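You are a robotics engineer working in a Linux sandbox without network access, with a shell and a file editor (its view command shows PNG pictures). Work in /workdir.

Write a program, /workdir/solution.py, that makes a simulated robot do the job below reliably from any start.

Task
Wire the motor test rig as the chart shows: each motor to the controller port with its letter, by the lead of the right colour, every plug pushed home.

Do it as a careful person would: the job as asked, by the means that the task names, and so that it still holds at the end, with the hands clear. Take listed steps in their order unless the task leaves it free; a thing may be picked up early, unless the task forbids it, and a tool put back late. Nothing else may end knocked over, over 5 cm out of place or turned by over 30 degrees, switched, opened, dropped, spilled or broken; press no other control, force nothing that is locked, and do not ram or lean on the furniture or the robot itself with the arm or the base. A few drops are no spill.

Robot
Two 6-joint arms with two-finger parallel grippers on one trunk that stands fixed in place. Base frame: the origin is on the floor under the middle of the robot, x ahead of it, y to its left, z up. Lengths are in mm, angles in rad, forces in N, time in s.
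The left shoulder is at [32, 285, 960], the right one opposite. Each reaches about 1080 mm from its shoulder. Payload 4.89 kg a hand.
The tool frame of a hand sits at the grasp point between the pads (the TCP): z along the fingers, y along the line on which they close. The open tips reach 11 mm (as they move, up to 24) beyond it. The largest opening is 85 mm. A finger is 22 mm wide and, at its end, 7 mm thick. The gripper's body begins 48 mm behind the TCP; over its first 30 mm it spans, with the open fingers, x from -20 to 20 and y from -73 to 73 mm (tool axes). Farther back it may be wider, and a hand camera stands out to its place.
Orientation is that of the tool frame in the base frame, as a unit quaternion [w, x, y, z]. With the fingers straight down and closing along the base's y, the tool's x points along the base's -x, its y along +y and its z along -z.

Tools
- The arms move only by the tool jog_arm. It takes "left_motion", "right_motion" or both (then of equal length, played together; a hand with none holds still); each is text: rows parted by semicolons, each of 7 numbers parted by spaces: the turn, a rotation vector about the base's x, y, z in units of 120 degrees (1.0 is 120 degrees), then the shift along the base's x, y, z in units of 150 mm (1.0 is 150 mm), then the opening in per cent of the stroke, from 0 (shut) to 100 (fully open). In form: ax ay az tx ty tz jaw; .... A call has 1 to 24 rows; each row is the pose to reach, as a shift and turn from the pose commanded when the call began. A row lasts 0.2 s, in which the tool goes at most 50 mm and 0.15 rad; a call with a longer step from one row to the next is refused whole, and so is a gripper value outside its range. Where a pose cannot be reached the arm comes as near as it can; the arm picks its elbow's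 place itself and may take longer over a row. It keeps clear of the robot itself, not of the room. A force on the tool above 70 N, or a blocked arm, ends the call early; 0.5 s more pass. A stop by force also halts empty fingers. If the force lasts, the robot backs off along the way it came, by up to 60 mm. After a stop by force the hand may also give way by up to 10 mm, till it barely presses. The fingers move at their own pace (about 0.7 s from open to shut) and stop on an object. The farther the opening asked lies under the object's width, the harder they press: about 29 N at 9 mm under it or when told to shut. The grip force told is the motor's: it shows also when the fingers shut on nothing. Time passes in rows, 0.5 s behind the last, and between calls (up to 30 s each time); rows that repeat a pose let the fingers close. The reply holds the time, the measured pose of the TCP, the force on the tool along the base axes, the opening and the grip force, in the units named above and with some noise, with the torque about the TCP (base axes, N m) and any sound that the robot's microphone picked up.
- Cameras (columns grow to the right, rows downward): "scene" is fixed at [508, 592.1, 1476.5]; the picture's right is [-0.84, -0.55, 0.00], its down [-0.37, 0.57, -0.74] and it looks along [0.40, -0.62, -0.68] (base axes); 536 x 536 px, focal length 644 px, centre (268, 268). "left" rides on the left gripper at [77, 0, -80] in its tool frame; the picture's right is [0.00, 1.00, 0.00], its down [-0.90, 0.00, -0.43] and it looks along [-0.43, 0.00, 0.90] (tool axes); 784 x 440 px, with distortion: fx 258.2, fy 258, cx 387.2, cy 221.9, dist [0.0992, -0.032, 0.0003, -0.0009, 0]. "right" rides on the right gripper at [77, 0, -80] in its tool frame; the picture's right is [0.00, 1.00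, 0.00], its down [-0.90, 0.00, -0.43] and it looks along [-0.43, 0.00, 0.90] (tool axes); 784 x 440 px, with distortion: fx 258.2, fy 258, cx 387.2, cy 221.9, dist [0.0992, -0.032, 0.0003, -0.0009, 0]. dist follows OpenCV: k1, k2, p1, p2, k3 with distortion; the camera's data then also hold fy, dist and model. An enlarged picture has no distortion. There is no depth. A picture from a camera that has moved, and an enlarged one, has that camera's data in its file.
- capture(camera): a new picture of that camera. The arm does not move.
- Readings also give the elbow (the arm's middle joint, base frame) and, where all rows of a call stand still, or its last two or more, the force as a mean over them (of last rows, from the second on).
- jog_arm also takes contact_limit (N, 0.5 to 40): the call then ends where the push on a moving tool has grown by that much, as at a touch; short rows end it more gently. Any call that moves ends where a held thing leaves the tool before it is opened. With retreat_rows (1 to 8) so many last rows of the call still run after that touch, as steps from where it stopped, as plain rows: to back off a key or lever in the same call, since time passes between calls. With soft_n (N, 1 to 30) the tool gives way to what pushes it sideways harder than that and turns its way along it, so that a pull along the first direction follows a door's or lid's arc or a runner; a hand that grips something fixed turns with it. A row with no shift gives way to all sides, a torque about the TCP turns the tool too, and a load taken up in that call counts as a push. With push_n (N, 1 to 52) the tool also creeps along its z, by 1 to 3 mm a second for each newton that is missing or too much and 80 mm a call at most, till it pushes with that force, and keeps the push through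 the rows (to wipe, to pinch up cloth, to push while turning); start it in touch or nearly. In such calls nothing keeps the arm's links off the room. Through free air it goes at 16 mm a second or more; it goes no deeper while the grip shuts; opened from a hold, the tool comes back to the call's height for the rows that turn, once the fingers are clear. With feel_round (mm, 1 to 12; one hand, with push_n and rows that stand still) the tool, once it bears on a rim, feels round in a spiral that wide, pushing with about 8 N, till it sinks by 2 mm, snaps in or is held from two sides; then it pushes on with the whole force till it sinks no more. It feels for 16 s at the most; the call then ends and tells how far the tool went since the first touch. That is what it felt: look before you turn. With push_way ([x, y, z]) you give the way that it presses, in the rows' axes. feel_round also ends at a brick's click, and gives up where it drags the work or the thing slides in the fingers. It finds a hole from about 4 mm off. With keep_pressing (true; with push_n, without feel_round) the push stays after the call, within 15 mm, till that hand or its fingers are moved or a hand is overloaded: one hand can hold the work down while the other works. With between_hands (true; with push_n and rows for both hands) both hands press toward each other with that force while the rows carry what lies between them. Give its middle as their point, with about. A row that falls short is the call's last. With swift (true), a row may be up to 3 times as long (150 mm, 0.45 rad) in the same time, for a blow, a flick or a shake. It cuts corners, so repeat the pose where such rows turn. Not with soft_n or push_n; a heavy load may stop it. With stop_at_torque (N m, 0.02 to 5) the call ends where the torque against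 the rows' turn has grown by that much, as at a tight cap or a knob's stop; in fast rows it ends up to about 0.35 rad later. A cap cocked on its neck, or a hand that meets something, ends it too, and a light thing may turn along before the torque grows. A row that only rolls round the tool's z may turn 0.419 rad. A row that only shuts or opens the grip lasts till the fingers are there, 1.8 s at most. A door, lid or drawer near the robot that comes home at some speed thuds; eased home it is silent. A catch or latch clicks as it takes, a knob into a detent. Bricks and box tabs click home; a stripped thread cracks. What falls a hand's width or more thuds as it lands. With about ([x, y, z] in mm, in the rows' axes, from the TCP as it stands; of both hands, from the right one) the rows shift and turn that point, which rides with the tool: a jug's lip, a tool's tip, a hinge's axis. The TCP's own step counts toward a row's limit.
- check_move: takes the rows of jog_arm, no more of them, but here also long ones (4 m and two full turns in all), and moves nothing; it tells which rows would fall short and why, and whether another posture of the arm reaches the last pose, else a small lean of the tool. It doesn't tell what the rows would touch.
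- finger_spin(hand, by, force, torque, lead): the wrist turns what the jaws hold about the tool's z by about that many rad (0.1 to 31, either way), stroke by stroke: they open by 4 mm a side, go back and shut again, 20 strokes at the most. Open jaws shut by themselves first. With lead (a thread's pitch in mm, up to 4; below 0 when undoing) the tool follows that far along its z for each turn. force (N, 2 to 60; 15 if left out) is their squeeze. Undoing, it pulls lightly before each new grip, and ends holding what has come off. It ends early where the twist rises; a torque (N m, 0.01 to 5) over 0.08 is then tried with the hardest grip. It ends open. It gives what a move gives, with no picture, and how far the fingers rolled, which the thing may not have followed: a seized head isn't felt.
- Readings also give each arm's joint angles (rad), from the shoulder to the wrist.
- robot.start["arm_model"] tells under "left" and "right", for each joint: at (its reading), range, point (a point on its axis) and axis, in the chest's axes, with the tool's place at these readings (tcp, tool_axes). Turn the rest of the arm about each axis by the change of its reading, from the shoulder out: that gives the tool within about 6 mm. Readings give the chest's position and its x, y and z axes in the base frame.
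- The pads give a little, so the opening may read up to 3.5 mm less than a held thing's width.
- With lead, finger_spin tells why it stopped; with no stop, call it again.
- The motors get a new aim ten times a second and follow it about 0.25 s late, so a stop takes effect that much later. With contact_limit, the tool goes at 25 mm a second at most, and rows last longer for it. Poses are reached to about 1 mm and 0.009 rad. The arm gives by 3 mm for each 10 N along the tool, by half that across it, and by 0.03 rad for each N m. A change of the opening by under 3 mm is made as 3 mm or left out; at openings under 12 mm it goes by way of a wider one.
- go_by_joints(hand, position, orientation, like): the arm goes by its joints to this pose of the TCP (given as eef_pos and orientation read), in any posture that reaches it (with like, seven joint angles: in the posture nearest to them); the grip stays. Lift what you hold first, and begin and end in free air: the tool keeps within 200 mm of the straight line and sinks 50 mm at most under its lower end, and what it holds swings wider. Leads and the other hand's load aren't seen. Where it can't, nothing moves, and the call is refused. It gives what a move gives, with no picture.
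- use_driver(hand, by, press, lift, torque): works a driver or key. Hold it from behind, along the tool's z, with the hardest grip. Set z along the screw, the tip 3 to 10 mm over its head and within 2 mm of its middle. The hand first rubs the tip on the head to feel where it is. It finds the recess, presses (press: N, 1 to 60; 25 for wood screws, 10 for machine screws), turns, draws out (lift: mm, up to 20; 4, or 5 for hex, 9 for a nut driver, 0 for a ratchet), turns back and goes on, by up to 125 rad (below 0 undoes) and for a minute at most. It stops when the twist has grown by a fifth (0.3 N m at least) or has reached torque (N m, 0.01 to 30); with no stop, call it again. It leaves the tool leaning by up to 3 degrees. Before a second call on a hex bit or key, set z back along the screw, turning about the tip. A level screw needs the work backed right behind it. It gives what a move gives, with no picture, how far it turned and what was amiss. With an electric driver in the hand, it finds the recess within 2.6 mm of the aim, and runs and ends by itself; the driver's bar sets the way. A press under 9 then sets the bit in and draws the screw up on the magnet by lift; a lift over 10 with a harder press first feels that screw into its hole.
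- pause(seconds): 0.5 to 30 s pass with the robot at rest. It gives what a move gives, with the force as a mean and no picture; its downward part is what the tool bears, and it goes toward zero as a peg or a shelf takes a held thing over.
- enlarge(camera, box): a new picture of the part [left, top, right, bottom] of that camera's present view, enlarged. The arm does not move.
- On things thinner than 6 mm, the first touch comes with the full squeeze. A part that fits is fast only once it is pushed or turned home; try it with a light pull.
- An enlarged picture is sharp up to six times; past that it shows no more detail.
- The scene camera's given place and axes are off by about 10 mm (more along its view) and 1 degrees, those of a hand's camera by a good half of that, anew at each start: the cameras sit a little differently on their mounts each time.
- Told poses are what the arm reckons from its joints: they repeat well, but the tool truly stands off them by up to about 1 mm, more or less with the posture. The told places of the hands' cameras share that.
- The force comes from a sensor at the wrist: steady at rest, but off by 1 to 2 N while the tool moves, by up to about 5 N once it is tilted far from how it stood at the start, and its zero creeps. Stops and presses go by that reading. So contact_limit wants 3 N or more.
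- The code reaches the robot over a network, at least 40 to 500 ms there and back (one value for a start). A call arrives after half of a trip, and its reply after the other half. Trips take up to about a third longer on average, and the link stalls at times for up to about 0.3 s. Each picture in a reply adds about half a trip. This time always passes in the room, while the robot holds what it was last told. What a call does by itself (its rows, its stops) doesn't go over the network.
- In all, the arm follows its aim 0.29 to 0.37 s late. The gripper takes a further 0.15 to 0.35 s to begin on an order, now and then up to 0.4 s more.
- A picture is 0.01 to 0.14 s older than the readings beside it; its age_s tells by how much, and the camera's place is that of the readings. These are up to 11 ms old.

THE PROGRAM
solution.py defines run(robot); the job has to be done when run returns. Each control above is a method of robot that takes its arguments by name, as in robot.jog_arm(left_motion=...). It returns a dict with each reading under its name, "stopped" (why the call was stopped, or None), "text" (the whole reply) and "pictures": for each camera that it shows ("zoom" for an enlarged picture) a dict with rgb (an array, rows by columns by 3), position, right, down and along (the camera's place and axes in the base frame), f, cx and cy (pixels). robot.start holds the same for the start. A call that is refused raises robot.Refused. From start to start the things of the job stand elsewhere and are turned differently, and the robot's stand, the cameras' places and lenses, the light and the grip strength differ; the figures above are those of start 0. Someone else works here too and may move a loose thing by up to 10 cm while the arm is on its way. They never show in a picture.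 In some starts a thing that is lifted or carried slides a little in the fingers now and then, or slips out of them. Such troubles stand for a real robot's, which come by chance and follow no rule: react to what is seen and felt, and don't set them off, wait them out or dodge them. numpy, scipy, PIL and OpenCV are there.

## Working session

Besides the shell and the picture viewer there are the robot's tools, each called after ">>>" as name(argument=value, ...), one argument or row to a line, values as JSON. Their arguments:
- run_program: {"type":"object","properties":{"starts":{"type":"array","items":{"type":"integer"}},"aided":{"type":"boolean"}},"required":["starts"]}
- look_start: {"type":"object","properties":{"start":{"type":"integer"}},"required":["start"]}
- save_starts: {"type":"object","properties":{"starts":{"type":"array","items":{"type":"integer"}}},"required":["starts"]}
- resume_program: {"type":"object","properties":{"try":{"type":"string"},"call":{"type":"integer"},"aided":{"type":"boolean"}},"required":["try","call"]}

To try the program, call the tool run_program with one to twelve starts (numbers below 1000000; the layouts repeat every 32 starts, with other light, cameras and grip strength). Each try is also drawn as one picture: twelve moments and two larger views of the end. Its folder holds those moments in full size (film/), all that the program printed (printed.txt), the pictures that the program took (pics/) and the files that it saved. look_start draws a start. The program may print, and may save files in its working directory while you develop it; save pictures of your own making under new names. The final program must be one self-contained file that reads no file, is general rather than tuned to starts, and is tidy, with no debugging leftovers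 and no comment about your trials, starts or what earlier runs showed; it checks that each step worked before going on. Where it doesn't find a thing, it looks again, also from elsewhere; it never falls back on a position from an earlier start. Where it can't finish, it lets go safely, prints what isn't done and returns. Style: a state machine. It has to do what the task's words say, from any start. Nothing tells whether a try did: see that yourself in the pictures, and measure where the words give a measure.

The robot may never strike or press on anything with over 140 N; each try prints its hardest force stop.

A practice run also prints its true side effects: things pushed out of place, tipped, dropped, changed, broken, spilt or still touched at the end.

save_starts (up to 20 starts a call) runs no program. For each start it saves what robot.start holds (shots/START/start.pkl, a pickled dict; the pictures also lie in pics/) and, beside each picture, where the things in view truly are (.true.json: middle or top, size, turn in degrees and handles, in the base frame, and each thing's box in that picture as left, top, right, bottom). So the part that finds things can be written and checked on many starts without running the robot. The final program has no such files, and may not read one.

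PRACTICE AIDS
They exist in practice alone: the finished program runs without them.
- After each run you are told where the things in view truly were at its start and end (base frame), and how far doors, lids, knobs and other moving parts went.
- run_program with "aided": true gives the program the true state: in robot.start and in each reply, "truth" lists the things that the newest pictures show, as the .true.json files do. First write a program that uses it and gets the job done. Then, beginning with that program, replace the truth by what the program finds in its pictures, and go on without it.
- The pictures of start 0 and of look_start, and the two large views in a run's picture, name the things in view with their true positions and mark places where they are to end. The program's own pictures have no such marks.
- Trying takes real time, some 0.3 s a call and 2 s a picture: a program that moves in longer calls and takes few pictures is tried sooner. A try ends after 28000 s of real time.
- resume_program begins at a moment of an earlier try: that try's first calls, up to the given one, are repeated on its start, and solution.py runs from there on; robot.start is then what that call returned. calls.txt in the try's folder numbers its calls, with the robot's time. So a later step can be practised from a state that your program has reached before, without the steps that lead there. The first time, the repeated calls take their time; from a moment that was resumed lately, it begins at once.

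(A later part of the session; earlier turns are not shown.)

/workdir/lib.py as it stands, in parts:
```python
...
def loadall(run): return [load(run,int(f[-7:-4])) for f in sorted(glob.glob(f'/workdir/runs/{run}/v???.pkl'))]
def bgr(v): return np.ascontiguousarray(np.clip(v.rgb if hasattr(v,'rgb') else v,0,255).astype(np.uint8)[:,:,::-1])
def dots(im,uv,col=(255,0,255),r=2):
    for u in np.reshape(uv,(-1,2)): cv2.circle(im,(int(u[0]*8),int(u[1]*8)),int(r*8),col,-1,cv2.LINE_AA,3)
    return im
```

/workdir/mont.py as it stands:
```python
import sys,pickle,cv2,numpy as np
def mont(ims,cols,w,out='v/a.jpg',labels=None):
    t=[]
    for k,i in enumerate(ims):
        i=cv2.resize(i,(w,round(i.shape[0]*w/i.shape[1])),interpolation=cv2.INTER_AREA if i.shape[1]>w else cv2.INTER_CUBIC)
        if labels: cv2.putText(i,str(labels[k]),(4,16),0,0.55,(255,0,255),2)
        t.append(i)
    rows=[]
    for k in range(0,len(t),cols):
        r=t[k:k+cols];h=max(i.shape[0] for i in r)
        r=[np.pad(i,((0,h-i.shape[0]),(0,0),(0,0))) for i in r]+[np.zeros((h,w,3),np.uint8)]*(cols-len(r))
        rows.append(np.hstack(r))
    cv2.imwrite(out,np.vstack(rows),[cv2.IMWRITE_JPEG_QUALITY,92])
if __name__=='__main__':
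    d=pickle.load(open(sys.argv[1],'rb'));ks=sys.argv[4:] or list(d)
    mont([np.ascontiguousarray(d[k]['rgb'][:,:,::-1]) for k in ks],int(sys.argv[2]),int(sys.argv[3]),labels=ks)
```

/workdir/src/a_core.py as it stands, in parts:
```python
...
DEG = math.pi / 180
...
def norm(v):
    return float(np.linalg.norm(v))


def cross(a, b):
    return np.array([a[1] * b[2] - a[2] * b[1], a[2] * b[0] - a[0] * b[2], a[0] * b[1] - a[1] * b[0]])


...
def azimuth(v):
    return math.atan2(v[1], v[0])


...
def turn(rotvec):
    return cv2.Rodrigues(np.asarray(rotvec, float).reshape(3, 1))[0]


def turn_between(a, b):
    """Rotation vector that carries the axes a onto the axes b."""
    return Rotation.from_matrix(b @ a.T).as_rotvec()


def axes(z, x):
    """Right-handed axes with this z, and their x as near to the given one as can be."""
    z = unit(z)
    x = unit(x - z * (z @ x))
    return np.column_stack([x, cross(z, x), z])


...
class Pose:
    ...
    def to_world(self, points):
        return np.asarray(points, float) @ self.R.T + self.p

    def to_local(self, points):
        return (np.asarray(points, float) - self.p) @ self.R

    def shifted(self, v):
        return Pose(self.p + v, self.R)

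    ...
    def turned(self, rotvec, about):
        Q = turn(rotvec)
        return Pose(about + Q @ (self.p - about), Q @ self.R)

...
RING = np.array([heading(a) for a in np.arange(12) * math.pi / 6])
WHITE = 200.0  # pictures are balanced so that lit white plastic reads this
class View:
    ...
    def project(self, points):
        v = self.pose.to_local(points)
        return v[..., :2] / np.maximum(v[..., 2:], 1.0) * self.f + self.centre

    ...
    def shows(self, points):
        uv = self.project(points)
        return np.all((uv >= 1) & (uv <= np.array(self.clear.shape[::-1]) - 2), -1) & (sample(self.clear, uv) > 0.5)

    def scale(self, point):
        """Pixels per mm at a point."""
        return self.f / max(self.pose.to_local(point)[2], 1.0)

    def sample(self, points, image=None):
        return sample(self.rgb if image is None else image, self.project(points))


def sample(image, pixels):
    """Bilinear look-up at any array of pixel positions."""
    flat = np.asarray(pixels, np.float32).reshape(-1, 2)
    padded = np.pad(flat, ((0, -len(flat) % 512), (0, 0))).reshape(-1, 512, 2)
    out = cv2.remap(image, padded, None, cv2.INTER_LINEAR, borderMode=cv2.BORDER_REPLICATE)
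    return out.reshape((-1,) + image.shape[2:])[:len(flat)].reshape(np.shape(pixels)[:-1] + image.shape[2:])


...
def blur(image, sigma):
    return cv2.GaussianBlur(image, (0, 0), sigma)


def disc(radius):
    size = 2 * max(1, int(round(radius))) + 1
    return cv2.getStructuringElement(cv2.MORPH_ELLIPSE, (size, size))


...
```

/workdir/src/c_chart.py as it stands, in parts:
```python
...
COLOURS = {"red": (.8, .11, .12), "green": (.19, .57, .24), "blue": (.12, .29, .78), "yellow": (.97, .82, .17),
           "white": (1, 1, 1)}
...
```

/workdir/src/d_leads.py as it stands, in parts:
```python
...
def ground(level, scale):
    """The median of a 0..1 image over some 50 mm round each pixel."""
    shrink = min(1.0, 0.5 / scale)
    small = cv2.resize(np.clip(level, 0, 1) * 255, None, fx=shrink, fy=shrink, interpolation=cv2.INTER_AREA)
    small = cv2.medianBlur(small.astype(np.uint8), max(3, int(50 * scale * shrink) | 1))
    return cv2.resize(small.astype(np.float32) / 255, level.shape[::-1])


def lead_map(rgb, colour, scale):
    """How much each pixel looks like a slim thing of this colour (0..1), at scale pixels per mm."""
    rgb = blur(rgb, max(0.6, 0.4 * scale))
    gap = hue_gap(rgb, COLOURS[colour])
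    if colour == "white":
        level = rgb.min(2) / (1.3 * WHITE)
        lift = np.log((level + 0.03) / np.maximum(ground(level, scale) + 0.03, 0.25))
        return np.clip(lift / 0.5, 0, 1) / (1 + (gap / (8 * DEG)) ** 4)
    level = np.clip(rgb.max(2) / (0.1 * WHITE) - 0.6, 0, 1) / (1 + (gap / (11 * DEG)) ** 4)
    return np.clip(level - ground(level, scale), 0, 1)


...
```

View /workdir/v/a.jpg

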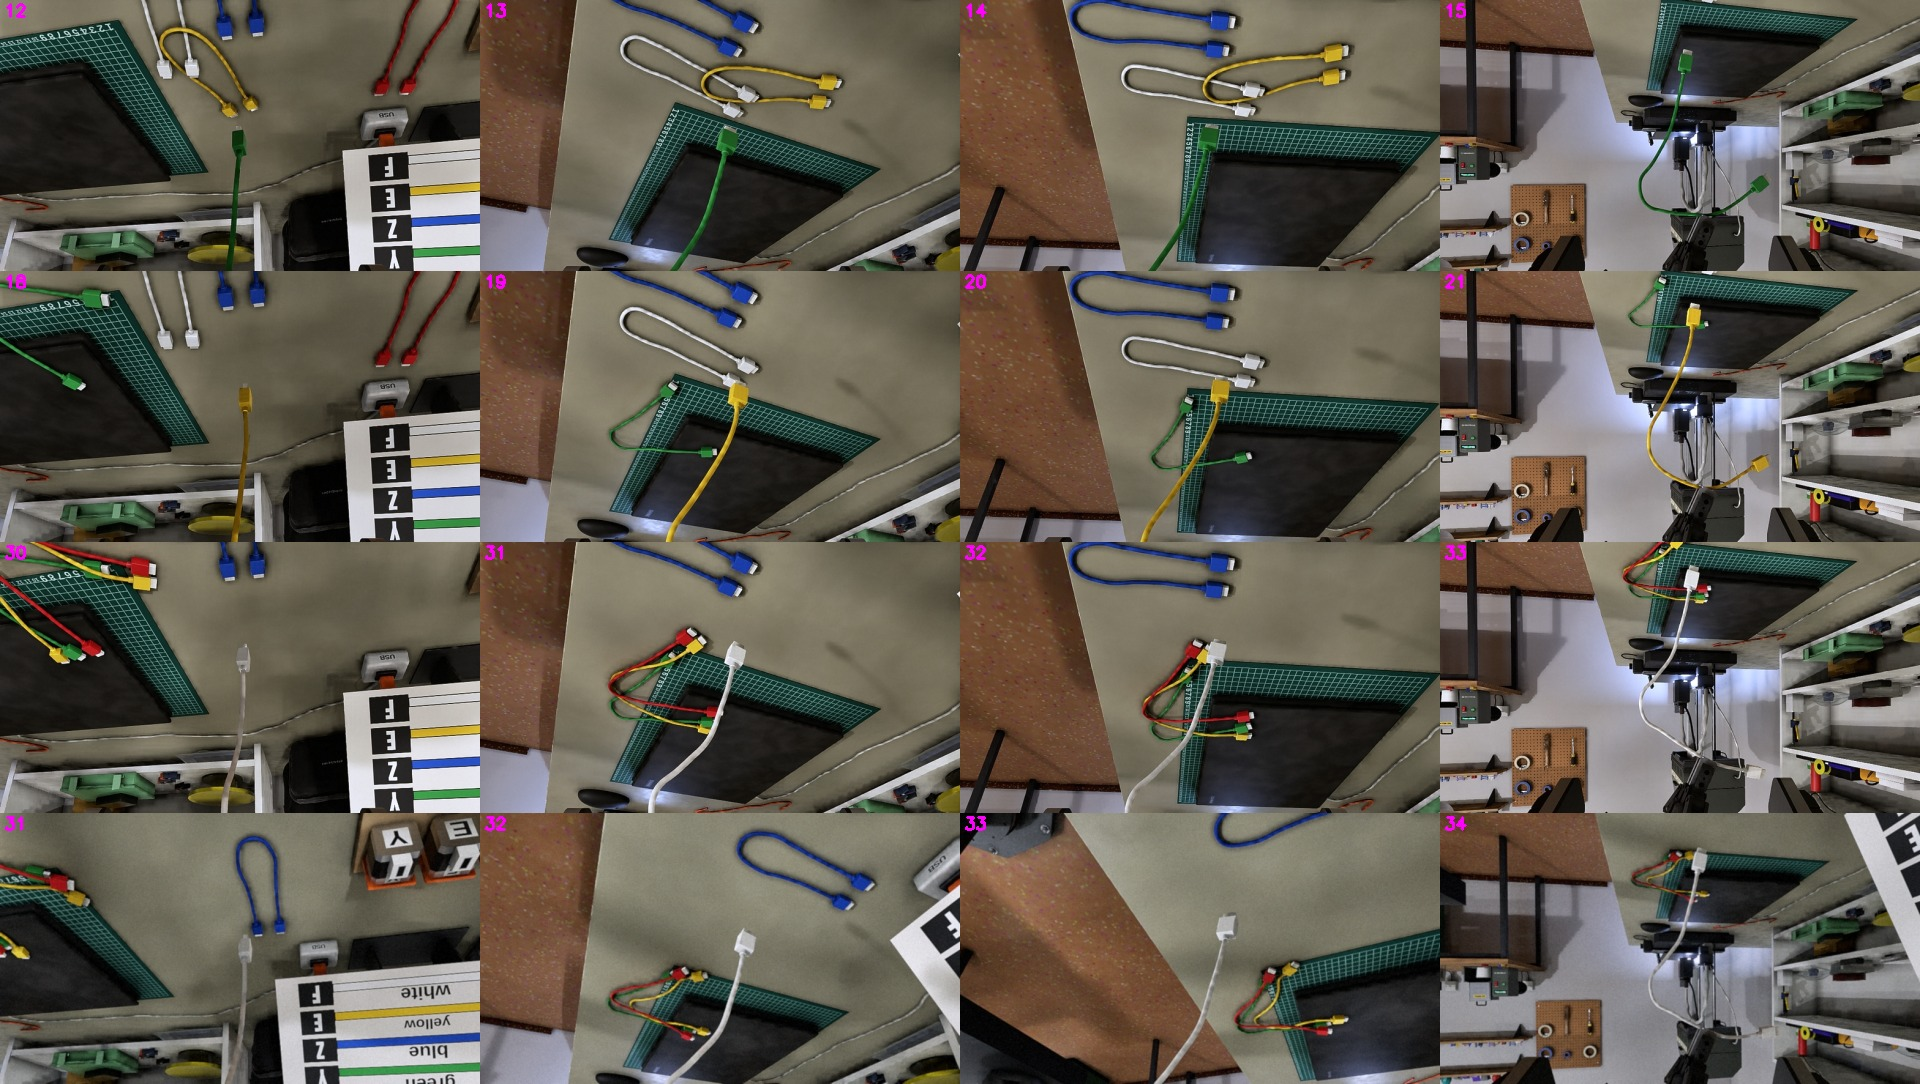

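```bash
cd /workdir && python3 - <<'EOF'
s=open('src/d_leads.py').read()
old=s[s.index('        level = rgb.min(2) / (1.3 * WHITE)'):s.index('    level = np.clip(rgb.max(2) / (0.1')]
new='''        level = rgb.min(2) / (1.3 * WHITE) / (1 + (gap / (7 * DEG)) ** 2)
        return np.clip(np.log((level + 0.02) / np.maximum(ground(level, scale) + 0.02, 0.18)) / 0.7, 0, 1)
'''
s=s.replace(old,new)
open('src/d_leads.py','w').write(s)
EOF
cat > src/f_plug.py <<'EOF'


# ---------------------------------------------------------------- plugs

# Plug frame: in the middle of the body's front face, z along the blade, x across the broad faces' width.
PLUG_WIDE, PLUG_THIN, PLUG_BODY, BLADE = 15.0, 10.0, 18.0, 7.0
PLUG_PARTS = [(np.array([0, 0, -PLUG_BODY / 2]), np.array([PLUG_WIDE, PLUG_THIN, PLUG_BODY]) / 2),
              (np.array([0, 0, BLADE / 2]), np.array([11.5, 4.5, BLADE]) / 2),
              (np.array([0, 0, -PLUG_BODY - 12]), np.array([2.6, 2.6, 12]))]
PLUG_MIDDLE = PLUG_PARTS[0][0]


def plug_edges():
    """Points on the edges of body and blade, with each edge's direction, its two faces' normals and its part."""
    rows = []
    for part, (middle, half) in enumerate(PLUG_PARTS[:2]):
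        for along in range(3):
            first, second = np.eye(3)[(along + 1) % 3], np.eye(3)[(along + 2) % 3]
            for a, b in itertools.product((first, -first), (second, -second)):
                if part == 0 or (a + b)[2] >= 0:
                    rows += [(middle + (a + b) * half + t * np.eye(3)[along], np.eye(3)[along], a, b, [part] * 3)
                             for t in np.linspace(1.2 - half[along], half[along] - 1.2, int(half[along] * 1.2) + 1)]
    points, directions, first, second, part = np.array(rows).transpose(1, 0, 2)
    return points, directions, first, second, part[:, 0]


PLUG_EDGES = plug_edges()


def visible_edges(view, plug):
    """The plug's edge points in view, their outward normals in the picture, and which outline the body."""
    points, directions, first, second, part = PLUG_EDGES
    sight = plug.to_local(view.pose.p) - points
    sight /= np.linalg.norm(sight, axis=1, keepdims=True)
    facing = np.column_stack([np.sum(first * sight, 1), np.sum(second * sight, 1)])
    outline = facing.min(1) < 0
    shown = np.where(outline, facing.max(1) > 0, facing.min(1) > 0.15)
    start = points + 0.05 * (first + second)
    for middle, half in PLUG_PARTS:
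        ends = (middle - start + np.array([-half, half])[:, None]) / (sight + 1e-9)
        enter, leave = ends.min(0).max(1), ends.max(0).min(1)
        shown &= (enter > leave) | (leave < 0)
        if half[2] > 10:
            shown &= enter > leave
    world = plug.to_world(points)
    shown &= view.shows(world)
    pixels = view.project(world[shown])
    along = view.project(plug.to_world(points + directions)[shown]) - pixels
    normals = along[:, ::-1] * [1, -1] / (np.linalg.norm(along, axis=1, keepdims=True) + 1e-9)
    outward = view.project(plug.to_world(points + first + second)[shown]) - pixels
    normals *= np.where(np.sum(normals * outward, 1, keepdims=True) < 0, -1, 1)
    return world[shown], pixels, normals, (outline & (part == 0))[shown]


class Sighting:
    """A picture, prepared for finding plugs of one colour near a point."""

    def __init__(self, view, colour, near):
        self.view, self.scale = view, view.scale(near)
        self.map = lead_map(view.rgb, colour, self.scale)
        self.tones = np.sqrt(blur(view.rgb, max(0.5, 0.12 * self.scale)) / WHITE + 0.01)

    def edge_offsets(self, plug, reach, fine):
        """How far (mm) the picture's edges lie from the plug's, and how clear they are."""
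        world, pixels, normals, outline = visible_edges(self.view, plug)
        if not fine:
            world, pixels, normals, outline = world[outline], pixels[outline], normals[outline], outline[outline]
        step, side = (0.125, 3) if fine else (0.5, 3)
        steps = np.arange(-round(reach / step) - side, round(reach / step) + side + 1) * step
        if not len(world):
            return world, normals, np.zeros(0), np.zeros(0)
        lines = pixels[:, None] + normals[:, None] * steps[:, None] * self.scale

        def fall(profile):
            count = len(steps) - 2 * side
            return sum(profile[:, side - k:][:, :count] - profile[:, side + k:][:, :count]
                       for k in range(1, side + 1)) / side

        if fine:
            contrast = np.linalg.norm(fall(sample(self.tones, lines)), axis=2)
            strength = contrast / (contrast.max(1, keepdims=True) + 0.03)
        else:
            strength = np.maximum(fall(sample(self.map, lines)), 0)
        offsets = steps[side:-side]
        strength = strength * np.exp(-0.5 * (offsets / reach) ** 2)
        best = strength.argmax(1)
        peak = np.maximum(strength - 0.7 * strength.max(1, keepdims=True), 0)
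        peak *= np.abs(np.arange(len(offsets)) - best[:, None]) <= side
        return world, normals, peak @ offsets / (peak.sum(1) + 1e-9), strength.max(1)

    def fill(self, plug):
        """How well the colour fills the plug's body and stops at its outline (0..1)."""
        _, pixels, normals, outline = visible_edges(self.view, plug)
        if outline.sum() < 6:
            return 0.0
        inside, outside = (sample(self.map, pixels[outline] + d * self.scale * normals[outline]) for d in (-1.2, 1.5))
        return float(np.mean(inside) - np.mean(outside))


def fit_plug(sightings, plug, reaches, fine, firmness=(0.02,) * 6):
    """Move a plug pose until its edges lie on the pictures'; firmness holds it to where it began."""
    start, agreement = plug, 0.0
    for reach in reaches:
        middle, rows, offsets, weights = plug.to_world(PLUG_MIDDLE), [], [], []
        for sighting in sightings:
            world, normals, offset, strength = sighting.edge_offsets(plug, reach, fine)
            camera = sighting.view.pose
            v = camera.to_local(world)
            push = np.column_stack([normals, -np.sum(normals * v[:, :2], 1) / v[:, 2]]) @ camera.R.T
            push *= (sighting.view.f / sighting.scale / v[:, 2])[:, None]
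            rows.append(np.hstack([push @ plug.R, np.cross(world - middle, push) @ plug.R / 10]))
            offsets.append(offset)
            weights.append(strength ** 2)
        rows, offsets, weights = np.vstack(rows), np.concatenate(offsets), np.concatenate(weights)
        drift = np.r_[(middle - start.to_world(PLUG_MIDDLE)) @ plug.R, 10 * turn_between(start.R, plug.R) @ plug.R]
        change = np.zeros(6)
        for tolerance in (reach, reach / 2, reach / 4, reach / 4):
            trust = weights / (1 + ((offsets - rows @ change) / tolerance) ** 2)
            change = np.linalg.solve(rows.T * trust @ rows + np.diag(firmness) + 0.1 * np.eye(6),
                                     rows.T * trust @ offsets - firmness * drift)
        plug = plug.turned(plug.R @ change[3:] / 10, middle).shifted(plug.R @ change[:3])
        agreement = np.sum(np.sqrt(weights) * (np.abs(offsets - rows @ change) < 0.3)) / max(len(offsets), 1)
    return plug, float(agreement)


def cord_from(sightings, plug, length):
    """Points 5 mm apart along the cord, from the plug's back on, and how clearly they show (0..1)."""
    paths, scores = plug.to_world([[[0, 0, 5 - PLUG_BODY], [0, 0, -PLUG_BODY]]]), np.zeros(1)
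    bends = np.vstack([np.zeros(3), 0.12 * RING[::2], 0.26 * RING[1::2]])
    maps = [blur(s.map, 0.8 * s.scale) for s in sightings]
    for _ in range(int(length / 5)):
        ways = np.array([(bends + Z) @ axes(p[-1] - p[-2], plug.R[:, 1]).T for p in paths])
        ends = paths[:, -1:] + 5 * ways / np.linalg.norm(ways, axis=2, keepdims=True)
        shown = np.mean([np.where(s.view.shows(ends), s.view.sample(ends, m), 0.3) for s, m in zip(sightings, maps)], 0)
        total = scores[:, None] + shown - 1.2 * np.sum(bends ** 2, 1)
        keep = np.unravel_index(np.argsort(-total.ravel())[:30], total.shape)
        paths, scores = np.concatenate([paths[keep[0]], ends[keep][:, None]], 1), total[keep]
    return paths[0, 1:], scores[0] / (paths.shape[1] - 2)


def find_plug(sightings, expected, reach):
    """The pose of a plug that hangs within reach (mm) of the expected one, or None."""
    steps = np.arange(-reach, reach + 1, 3.0)
    grid = expected.to_world(PLUG_MIDDLE) + np.stack(np.meshgrid(steps, steps, steps, indexing="ij"), -1)
    score = np.ones(grid.shape[:3])
    for s in sightings:
        solid = blur(cv2.erode(blur(s.map, 0.7 * s.scale), disc(2.8 * s.scale)), 1.5 * s.scale)
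        score *= 0.05 + s.view.sample(grid, solid * s.view.clear) * s.view.shows(grid)
    peaks = np.argwhere((score == ndimage.maximum_filter(score, 7)) & (score > 0.25 ** len(sightings)))
    fits = []
    for peak in sorted(map(tuple, peaks), key=lambda p: -score[p])[:4]:
        tilts = [np.zeros(3), *(0.5 * RING[::2] @ expected.R.T)]
        poses = [turn(tilt) @ expected.R @ turn(Z * spin) for tilt in tilts for spin in np.arange(4) * math.pi / 4]
        poses = [Pose(grid[peak] - R @ PLUG_MIDDLE, R) for R in poses]
        for pose in sorted(poses, key=lambda p: -sum(s.fill(p) for s in sightings))[:8]:
            pose = fit_plug(sightings, pose, (5, 3, 2, 2), False)[0]
            pose, agreement = fit_plug(sightings, pose, (1.5, 1.0, 0.7), True)
            tail = pose.to_world([(0, 0, -PLUG_BODY - d) for d in (4, 8, 12, 16)])
            cord = np.mean([s.view.sample(tail, s.map) for s in sightings])
            fits.append((agreement + 0.5 * np.mean([s.fill(pose) for s in sightings]) + 0.3 * cord, agreement, pose))
    if not fits:
        return None
    score, agreement, plug = max(fits, key=lambda f: f[0])
    print("plug fit", round(score, 2), round(agreement, 2), sorted(round(f[0], 2) for f in fits)[::-1][:12])
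    if score < 0.7:
        return None
    return plug if plug.R[:, 0] @ expected.R[:, 0] > 0 else plug @ Pose(np.zeros(3), turn(Z * math.pi))
EOF
cat >> lib.py <<'EOF'
def crop(v,plug,w=50,edges=True,extra=None):
    c=v.project(plug.to_world(PLUG_MIDDLE));s=v.scale(plug.p);k=300/(w*s)
    M=np.array([[k,0,150-k*c[0]],[0,k,150-k*c[1]]]);im=cv2.warpAffine(bgr(v),M,(300,300),flags=cv2.INTER_CUBIC)
    if edges: dots(im,visible_edges(v,plug)[1]*k+M[:,2],r=.9)
    if extra is not None: dots(im,v.project(extra)*k+M[:,2],(0,255,255),r=1.2)
    return im
def desc(p): return f"p={p.to_world([0,0,-5.5])} tilt={math.acos(-p.R[2,2])/DEG:.1f} nose={p.R[:,2]} wide_az={azimuth(p.R[:,0])/DEG:.1f}"
EOF
cat > t5.py <<'EOF'
exec(open('lib.py').read())
ims=[]
for run in ('009_start13','009_start2'):
  A=loadall(run)
  for c in COLOURS:
    V=[v for v in A if v.r['note']==c];top=V[0].tools['right'].p
    exp=Pose(top+[-10,0,-235],axes(-Z,-X))
    t=time.time()
    S=[Sighting(v,c,exp.p) for v in V[:3]]
    p=find_plug(S,exp,60);print(c,desc(p.shifted(-top)),round(time.time()-t,1))
    q=find_plug(S[:2],exp,60);print('   2 views',q.p-p.p,turn_between(p.R,q.R)/DEG)
    cord,sc=cord_from(S,p,60)
    if c in('white','green','yellow'): ims+=[crop(v,p,extra=cord) for v in V[:3]]
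mont(ims,6,300)
EOF
python3 t5.py
```

```text
plug fit 1.24 0.59 [np.float64(1.24), np.float64(1.23), np.float64(1.22), np.float64(0.78), np.float64(0.75), np.float64(0.73), np.float64(0.7), np.float64(0.61)]
red p=[ -10.33    1.76 -211.15] tilt=12.4 nose=[ 0.19 -0.1  -0.98] wide_az=176.2 0.6
plug fit 1.21 0.58 [np.float64(1.21), np.float64(1.18), np.float64(1.18), np.float64(1.16), np.float64(1.15), np.float64(0.66), np.float64(0.61), np.float64(0.58)]
   2 views [ 0.09  0.07 -0.04] [ 1.11 -2.01 -1.11]
plug fit 1.16 0.56 [np.float64(1.16), np.float64(1.15), np.float64(1.15), np.float64(1.05), np.float64(0.73), np.float64(0.65), np.float64(0.61), np.float64(0.59)]
green p=[ -16.08   -1.22 -213.11] tilt=10.8 nose=[ 0.17 -0.09 -0.98] wide_az=179.4 0.4
plug fit 1.14 0.59 [np.float64(1.14), np.float64(1.14), np.float64(0.91), np.float64(0.74), np.float64(0.74), np.float64(0.68), np.float64(0.67), np.float64(0.61)]
   2 views [-0.15  0.3   0.11] [-0.02 -0.97  1.49]
plug fit 1.24 0.61 [np.float64(1.24), np.float64(1.23), np.float64(1.23), np.float64(1.22), np.float64(0.74), np.float64(0.7), np.float64(0.7), np.float64(0.68)]
blue p=[   2.91   -0.31 -225.66] tilt=13.9 nose=[ 0.22 -0.09 -0.97] wide_az=-178.9 0.4
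plug fit 1.18 0.56 [np.float64(1.18), np.float64(1.18), np.float64(1.15), np.float64(1.15), np.float64(1.15), np.float64(0.79), np.float64(0.74), np.float64(0.62)]
   2 views [ 0.44 -0.02 -0.03] [ 1.12 -3.26 -1.52]
plug fit 1.31 0.61 [np.float64(1.31), np.float64(1.31), np.float64(1.3), np.float64(1.15), np.float64(1.15), np.float64(0.75), np.float64(0.69), np.float64(0.68)]
yellow p=[  -7.08    3.22 -233.32] tilt=6.6 nose=[ 0.11 -0.02 -0.99] wide_az=178.9 0.3
plug fit 1.3 0.6 [np.float64(1.3), np.float64(1.24), np.float64(1.18), np.float64(1.13), np.float64(0.79), np.float64(0.73), np.float64(0.71), np.float64(0.66)]
   2 views [ 0.19 -0.02 -0.02] [ 0.59  0.07 -0.51]
plug fit 1.26 0.53 [np.float64(1.26), np.float64(1.26), np.float64(1.15), np.float64(1.09), np.float64(0.77), np.float64(0.76), np.float64(0.64), np.float64(0.54)]
white p=[  -8.88    2.08 -244.64] tilt=12.0 nose=[ 0.21 -0.   -0.98] wide_az=178.4 0.2
plug fit 1.31 0.58 [np.float64(1.31), np.float64(1.31), np.float64(1.31), np.float64(1.07), np.float64(1.07), np.float64(1.03), np.float64(0.75), np.float64(0.7), np.float64(0.67), np.float64(0.63), np.float64(0.61), np.float64(0.59)]
   2 views [-0.25  0.21  0.24] [-0.2  -1.15  1.15]
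plug fit 0.84 0.36 [np.float64(0.84), np.float64(0.84), np.float64(0.81), np.float64(0.8), np.float64(0.64), np.float64(0.6), np.float64(0.56), np.float64(0.54)]
red p=[   5.78   -3.   -230.66] tilt=31.6 nose=[ 0.06 -0.52 -0.85] wide_az=-91.7 0.3
plug fit 0.89 0.47 [np.float64(0.89), np.float64(0.88), np.float64(0.82), np.float64(0.78), np.float64(0.75), np.float64(0.71), np.float64(0.63), np.float64(0.62)]
   2 views [2.11 3.63 0.01] [ 36.46 -43.01 -79.04]
plug fit 0.94 0.47 [np.float64(0.94), np.float64(0.88), np.float64(0.87), np.float64(0.85), np.float64(0.84), np.float64(0.82), np.float64(0.71), np.float64(0.64)]
green p=[  -5.11   -1.62 -230.7 ] tilt=13.8 nose=[ 0.2  -0.12 -0.97] wide_az=-179.9 0.2
plug fit 1.04 0.53 [np.float64(1.04), np.float64(1.04), np.float64(0.84), np.float64(0.81), np.float64(0.76), np.float64(0.66), np.float64(0.64), np.float64(0.58)]
   2 views [0.64 0.46 0.57] [ 0.18 -4.48  1.88]
plug fit 0.86 0.36 [np.float64(0.86), np.float64(0.85), np.float64(0.82), np.float64(0.81), np.float64(0.8), np.float64(0.71), np.float64(0.71), np.float64(0.62)]
blue p=[   7.55   -3.34 -226.82] tilt=20.1 nose=[ 0.27 -0.22 -0.94] wide_az=-177.3 0.2
plug fit 1.05 0.55 [np.float64(1.05), np.float64(0.93), np.float64(0.77), np.float64(0.74), np.float64(0.73), np.float64(0.68), np.float64(0.63), np.float64(0.58)]
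   2 views [-0.72  2.26  1.7 ] [ 5.11 -2.37  2.32]
plug fit 1.07 0.44 [np.float64(1.07), np.float64(1.07), np.float64(1.06), np.float64(0.81), np.float64(0.78), np.float64(0.71), np.float64(0.7), np.float64(0.56)]
yellow p=[  39.81    2.69 -210.95] tilt=38.6 nose=[ 0.61 -0.12 -0.78] wide_az=-178.8 0.3
plug fit 1.16 0.49 [np.float64(1.16), np.float64(1.16), np.float64(0.76), np.float64(0.76), np.float64(0.64), np.float64(0.59), np.float64(0.56), np.float64(0.55)]
   2 views [0.09 0.29 0.32] [ 0.15 -1.4  -0.34]
plug fit 1.24 0.59 [np.float64(1.24), np.float64(1.24), np.float64(0.97), np.float64(0.85), np.float64(0.7), np.float64(0.68), np.float64(0.64), np.float64(0.59), np.float64(0.55), np.float64(0.55), np.float64(0.54), np.float64(0.54)]
white p=[   1.22    1.28 -230.36] tilt=11.8 nose=[ 0.21  0.   -0.98] wide_az=179.0 0.6
plug fit 1.32 0.58 [np.float64(1.32), np.float64(1.31), np.float64(1.3), np.float64(1.05), np.float64(1.04), np.float64(0.74), np.float64(0.62), np.float64(0.61), np.float64(0.61), np.float64(0.57), np.float64(0.56), np.float64(0.55)]
   2 views [ 0.1   0.07 -0.1 ] [ 0.44 -0.51 -0.12]
```

View /workdir/v/a.jpg

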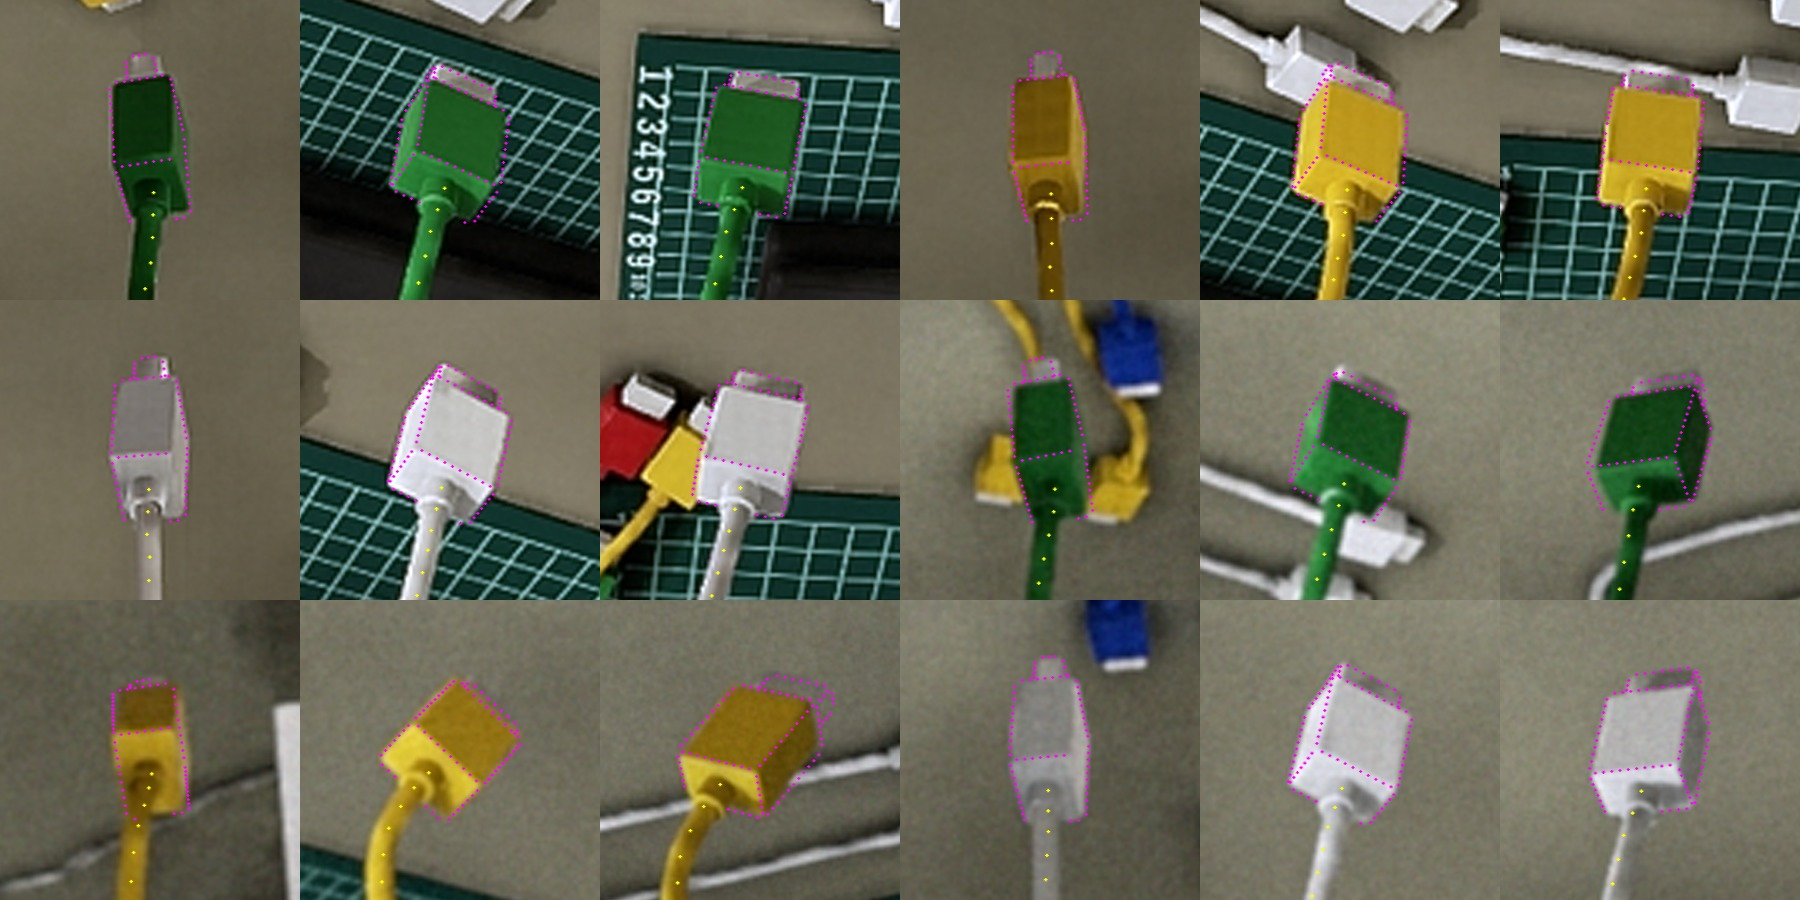

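```bash
cd /workdir && python3 - <<'EOF'
s=open('src/f_plug.py').read()
old=s[s.index("def fit_plug("):s.index("def cord_from(")]
new='''def fit_plug(sightings, plug, reaches, fine, firmness=(0.02,) * 6):
    """Move a plug pose until its edges lie on the pictures'; firmness holds it to where it began.

    Each picture may slip a little as a whole, so that errors of the cameras' places do not twist the result.
    """
    start, agreement, count = plug, 0.0, len(sightings)
    slips = np.zeros((count, 2))
    firmness = np.r_[firmness, np.full(2 * count, 1.0 if count > 1 else 1e3)]
    for reach in reaches:
        middle, rows, offsets, weights = plug.to_world(PLUG_MIDDLE), [], [], []
        for n, sighting in enumerate(sightings):
            world, normals, offset, strength = sighting.edge_offsets(plug, slips[n], reach, fine)
            camera = sighting.view.pose
            v = camera.to_local(world)
            push = np.column_stack([normals, -np.sum(normals * v[:, :2], 1) / v[:, 2]]) @ camera.R.T
            push *= (sighting.view.f / sighting.scale / v[:, 2])[:, None]
            rows.append(np.hstack([push @ plug.R, np.cross(world - middle, push) @ plug.R / 10,
                                   np.kron(np.eye(count)[n], normals)]))
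            offsets.append(offset)
            weights.append(strength ** 2)
        rows, offsets, weights = np.vstack(rows), np.concatenate(offsets), np.concatenate(weights)
        drift = np.r_[(middle - start.to_world(PLUG_MIDDLE)) @ plug.R, 10 * turn_between(start.R, plug.R) @ plug.R,
                      slips.ravel()]
        change = np.zeros(len(drift))
        for tolerance in (reach, reach / 2, reach / 4, reach / 4):
            trust = weights / (1 + ((offsets - rows @ change) / tolerance) ** 2)
            change = np.linalg.solve(rows.T * trust @ rows + np.diag(firmness + 0.03),
                                     rows.T * trust @ offsets - firmness * drift)
        plug = plug.turned(plug.R @ change[3:6] / 10, middle).shifted(plug.R @ change[:3])
        slips += change[6:].reshape(-1, 2)
        agreement = np.sum(np.sqrt(weights) * (np.abs(offsets - rows @ change) < 0.3)) / max(len(offsets), 1)
    fit_plug.slips = slips
    return plug, float(agreement)


'''
s=s.replace(old,new)
s=s.replace("def edge_offsets(self, plug, reach, fine)","def edge_offsets(self, plug, slip, reach, fine)").replace("lines = pixels[:, None] + normals[:, None] * steps[:, None] * self.scale","lines = pixels[:, None] + (slip + normals[:, None] * steps[:, None]) * self.scale")
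s=s.replace("sorted(round(f[0], 2) for f in fits)[::-1][:12]","np.sort([f[0] for f in fits])[::-1][:12]")
s=s.replace("(middle + (a + b) * half + t","(middle + (a + b) * (half - BEVEL) + t").replace("PLUG_MIDDLE = PLUG","BEVEL = 0.15\nPLUG_MIDDLE = PLUG").replace("start = points + 0.05 * (first + second)","start = points + (BEVEL + 0.05) * (first + second)")
open('src/f_plug.py','w').write(s)
EOF
cat > t6.py <<'EOF'
exec(open('lib.py').read())
import io,contextlib
D=[]
for run in ('009_start13','009_start2'):
  A=loadall(run)
  for c in COLOURS:
    V=[v for v in A if v.r['note']==c];top=V[0].tools['right'].p
    exp=Pose(top+[-10,0,-235],axes(-Z,-X))
    S=[Sighting(v,c,exp.p) for v in V[:4]]
    p=find_plug(S[:3],exp,60);fit_plug(S,p,(1.5,1,.7),True);print(c,desc(p.shifted(-top)),fit_plug.slips.ravel());D.append((S,p))
def cost(x):
    global PLUG_EDGES,BEVEL
    PLUG_PARTS[0]=(np.array([0,0,-x[2]/2]),np.array(x[:3])/2);PLUG_PARTS[1]=(np.array([0,0,x[5]/2]),np.array(x[3:6])/2);BEVEL=x[6]
    PLUG_EDGES=plug_edges()
    return np.mean([fit_plug(S,p,(1.2,1,.7,.7),True)[1] for S,p in D])
x=np.array([15,10,18,11.5,4.5,7,.15]);b=cost(x);print(b)
for st in (.5,.5,.25,.12):
    for i in range(7):
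        for d in (1,-1):
            while True:
                y=x.copy();y[i]+=d*st*(.3 if i==6 else 1);c=cost(y)
                if c>b: x,b=y,c
                else: break
    print(x,b)
EOF
python3 t6.py
```

```text
plug fit 1.31 0.62 [1.31 1.31 1.31 0.78 0.75 0.73 0.7  0.64]
red p=[ -10.19    1.63 -211.52] tilt=11.7 nose=[ 0.19 -0.08 -0.98] wide_az=176.2 [ 0.05 -0.12 -0.09 -0.05  0.02  0.02  0.11  0.14]
plug fit 1.27 0.66 [1.27 1.26 1.26 1.22 0.75 0.68 0.65 0.63]
green p=[ -16.03   -1.15 -213.41] tilt=9.7 nose=[ 0.16 -0.06 -0.99] wide_az=-179.5 [ 0.03 -0.19 -0.16 -0.19  0.13  0.03  0.15  0.3 ]
plug fit 1.22 0.55 [1.22 1.22 1.22 1.2  0.74 0.73 0.66 0.6 ]
blue p=[   3.16   -0.66 -226.18] tilt=12.7 nose=[ 0.2  -0.08 -0.98] wide_az=179.8 [ 0.08 -0.17 -0.08 -0.02  0.02 -0.05  0.11  0.22]
plug fit 1.35 0.63 [1.35 1.35 1.26 1.26 1.26 0.83 0.7  0.68]
yellow p=[  -7.11    3.1  -233.6 ] tilt=6.4 nose=[ 0.11 -0.   -0.99] wide_az=178.8 [ 0.09 -0.2   0.08  0.11 -0.02 -0.05 -0.03  0.14]
plug fit 1.38 0.65 [1.38 1.37 1.37 1.08 0.92 0.8  0.73 0.55]
white p=[  -8.96    2.04 -244.77] tilt=12.1 nose=[ 0.21  0.02 -0.98] wide_az=179.7 [ 0.16 -0.38 -0.25 -0.22  0.12  0.09  0.31  0.45]
plug fit 0.98 0.46 [0.98 0.91 0.85 0.83 0.66 0.64 0.59 0.53]
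red p=[   6.13   -2.   -231.29] tilt=13.3 nose=[ 0.2  -0.11 -0.97] wide_az=-179.5 [ 0.16  0.22  0.01 -0.23  0.13  0.18 -0.18 -0.06]
plug fit 0.99 0.53 [0.99 0.99 0.98 0.82 0.81 0.74 0.64 0.58]
green p=[  -4.65   -1.78 -231.1 ] tilt=10.1 nose=[ 0.15 -0.09 -0.98] wide_az=178.6 [ 0.19  0.45 -0.2  -0.18  0.23  0.17 -0.23 -0.29]
plug fit 1.08 0.53 [1.08 1.04 1.01 1.   0.84 0.75 0.67 0.6 ]
blue p=[   7.49   -2.57 -226.6 ] tilt=15.7 nose=[ 0.25 -0.1  -0.96] wide_az=-179.3 [ 0.4  -0.06 -0.08  0.01  0.1   0.29 -0.01 -0.08]
plug fit 1.18 0.51 [1.18 1.18 1.17 1.03 0.83 0.82 0.78 0.54]
yellow p=[  39.62    2.88 -211.22] tilt=37.2 nose=[ 0.6 -0.1 -0.8] wide_az=-179.2 [ 0.25 -0.05  0.   -0.07  0.13  0.24 -0.08 -0.04]
plug fit 1.27 0.62 [1.27 1.27 1.27 0.87 0.83 0.74 0.69 0.65 0.54 0.54 0.52 0.52]
white p=[   1.14    1.39 -230.34] tilt=11.2 nose=[ 0.19  0.02 -0.98] wide_az=178.9 [ 0.02  0.09  0.02 -0.08  0.02  0.13 -0.01 -0.04]
0.5988194824031303
[14.5  10.   17.   11.5   5.    7.    0.15] 0.641981742489498
[14.5  10.   17.   11.5   5.    7.    0.15] 0.641981742489498
[14.75  9.75 17.   11.5   5.    7.25  0.15] 0.645345615915566
[14.75  9.99 17.12 11.5   5.    7.25  0.15] 0.6514173611781466
```

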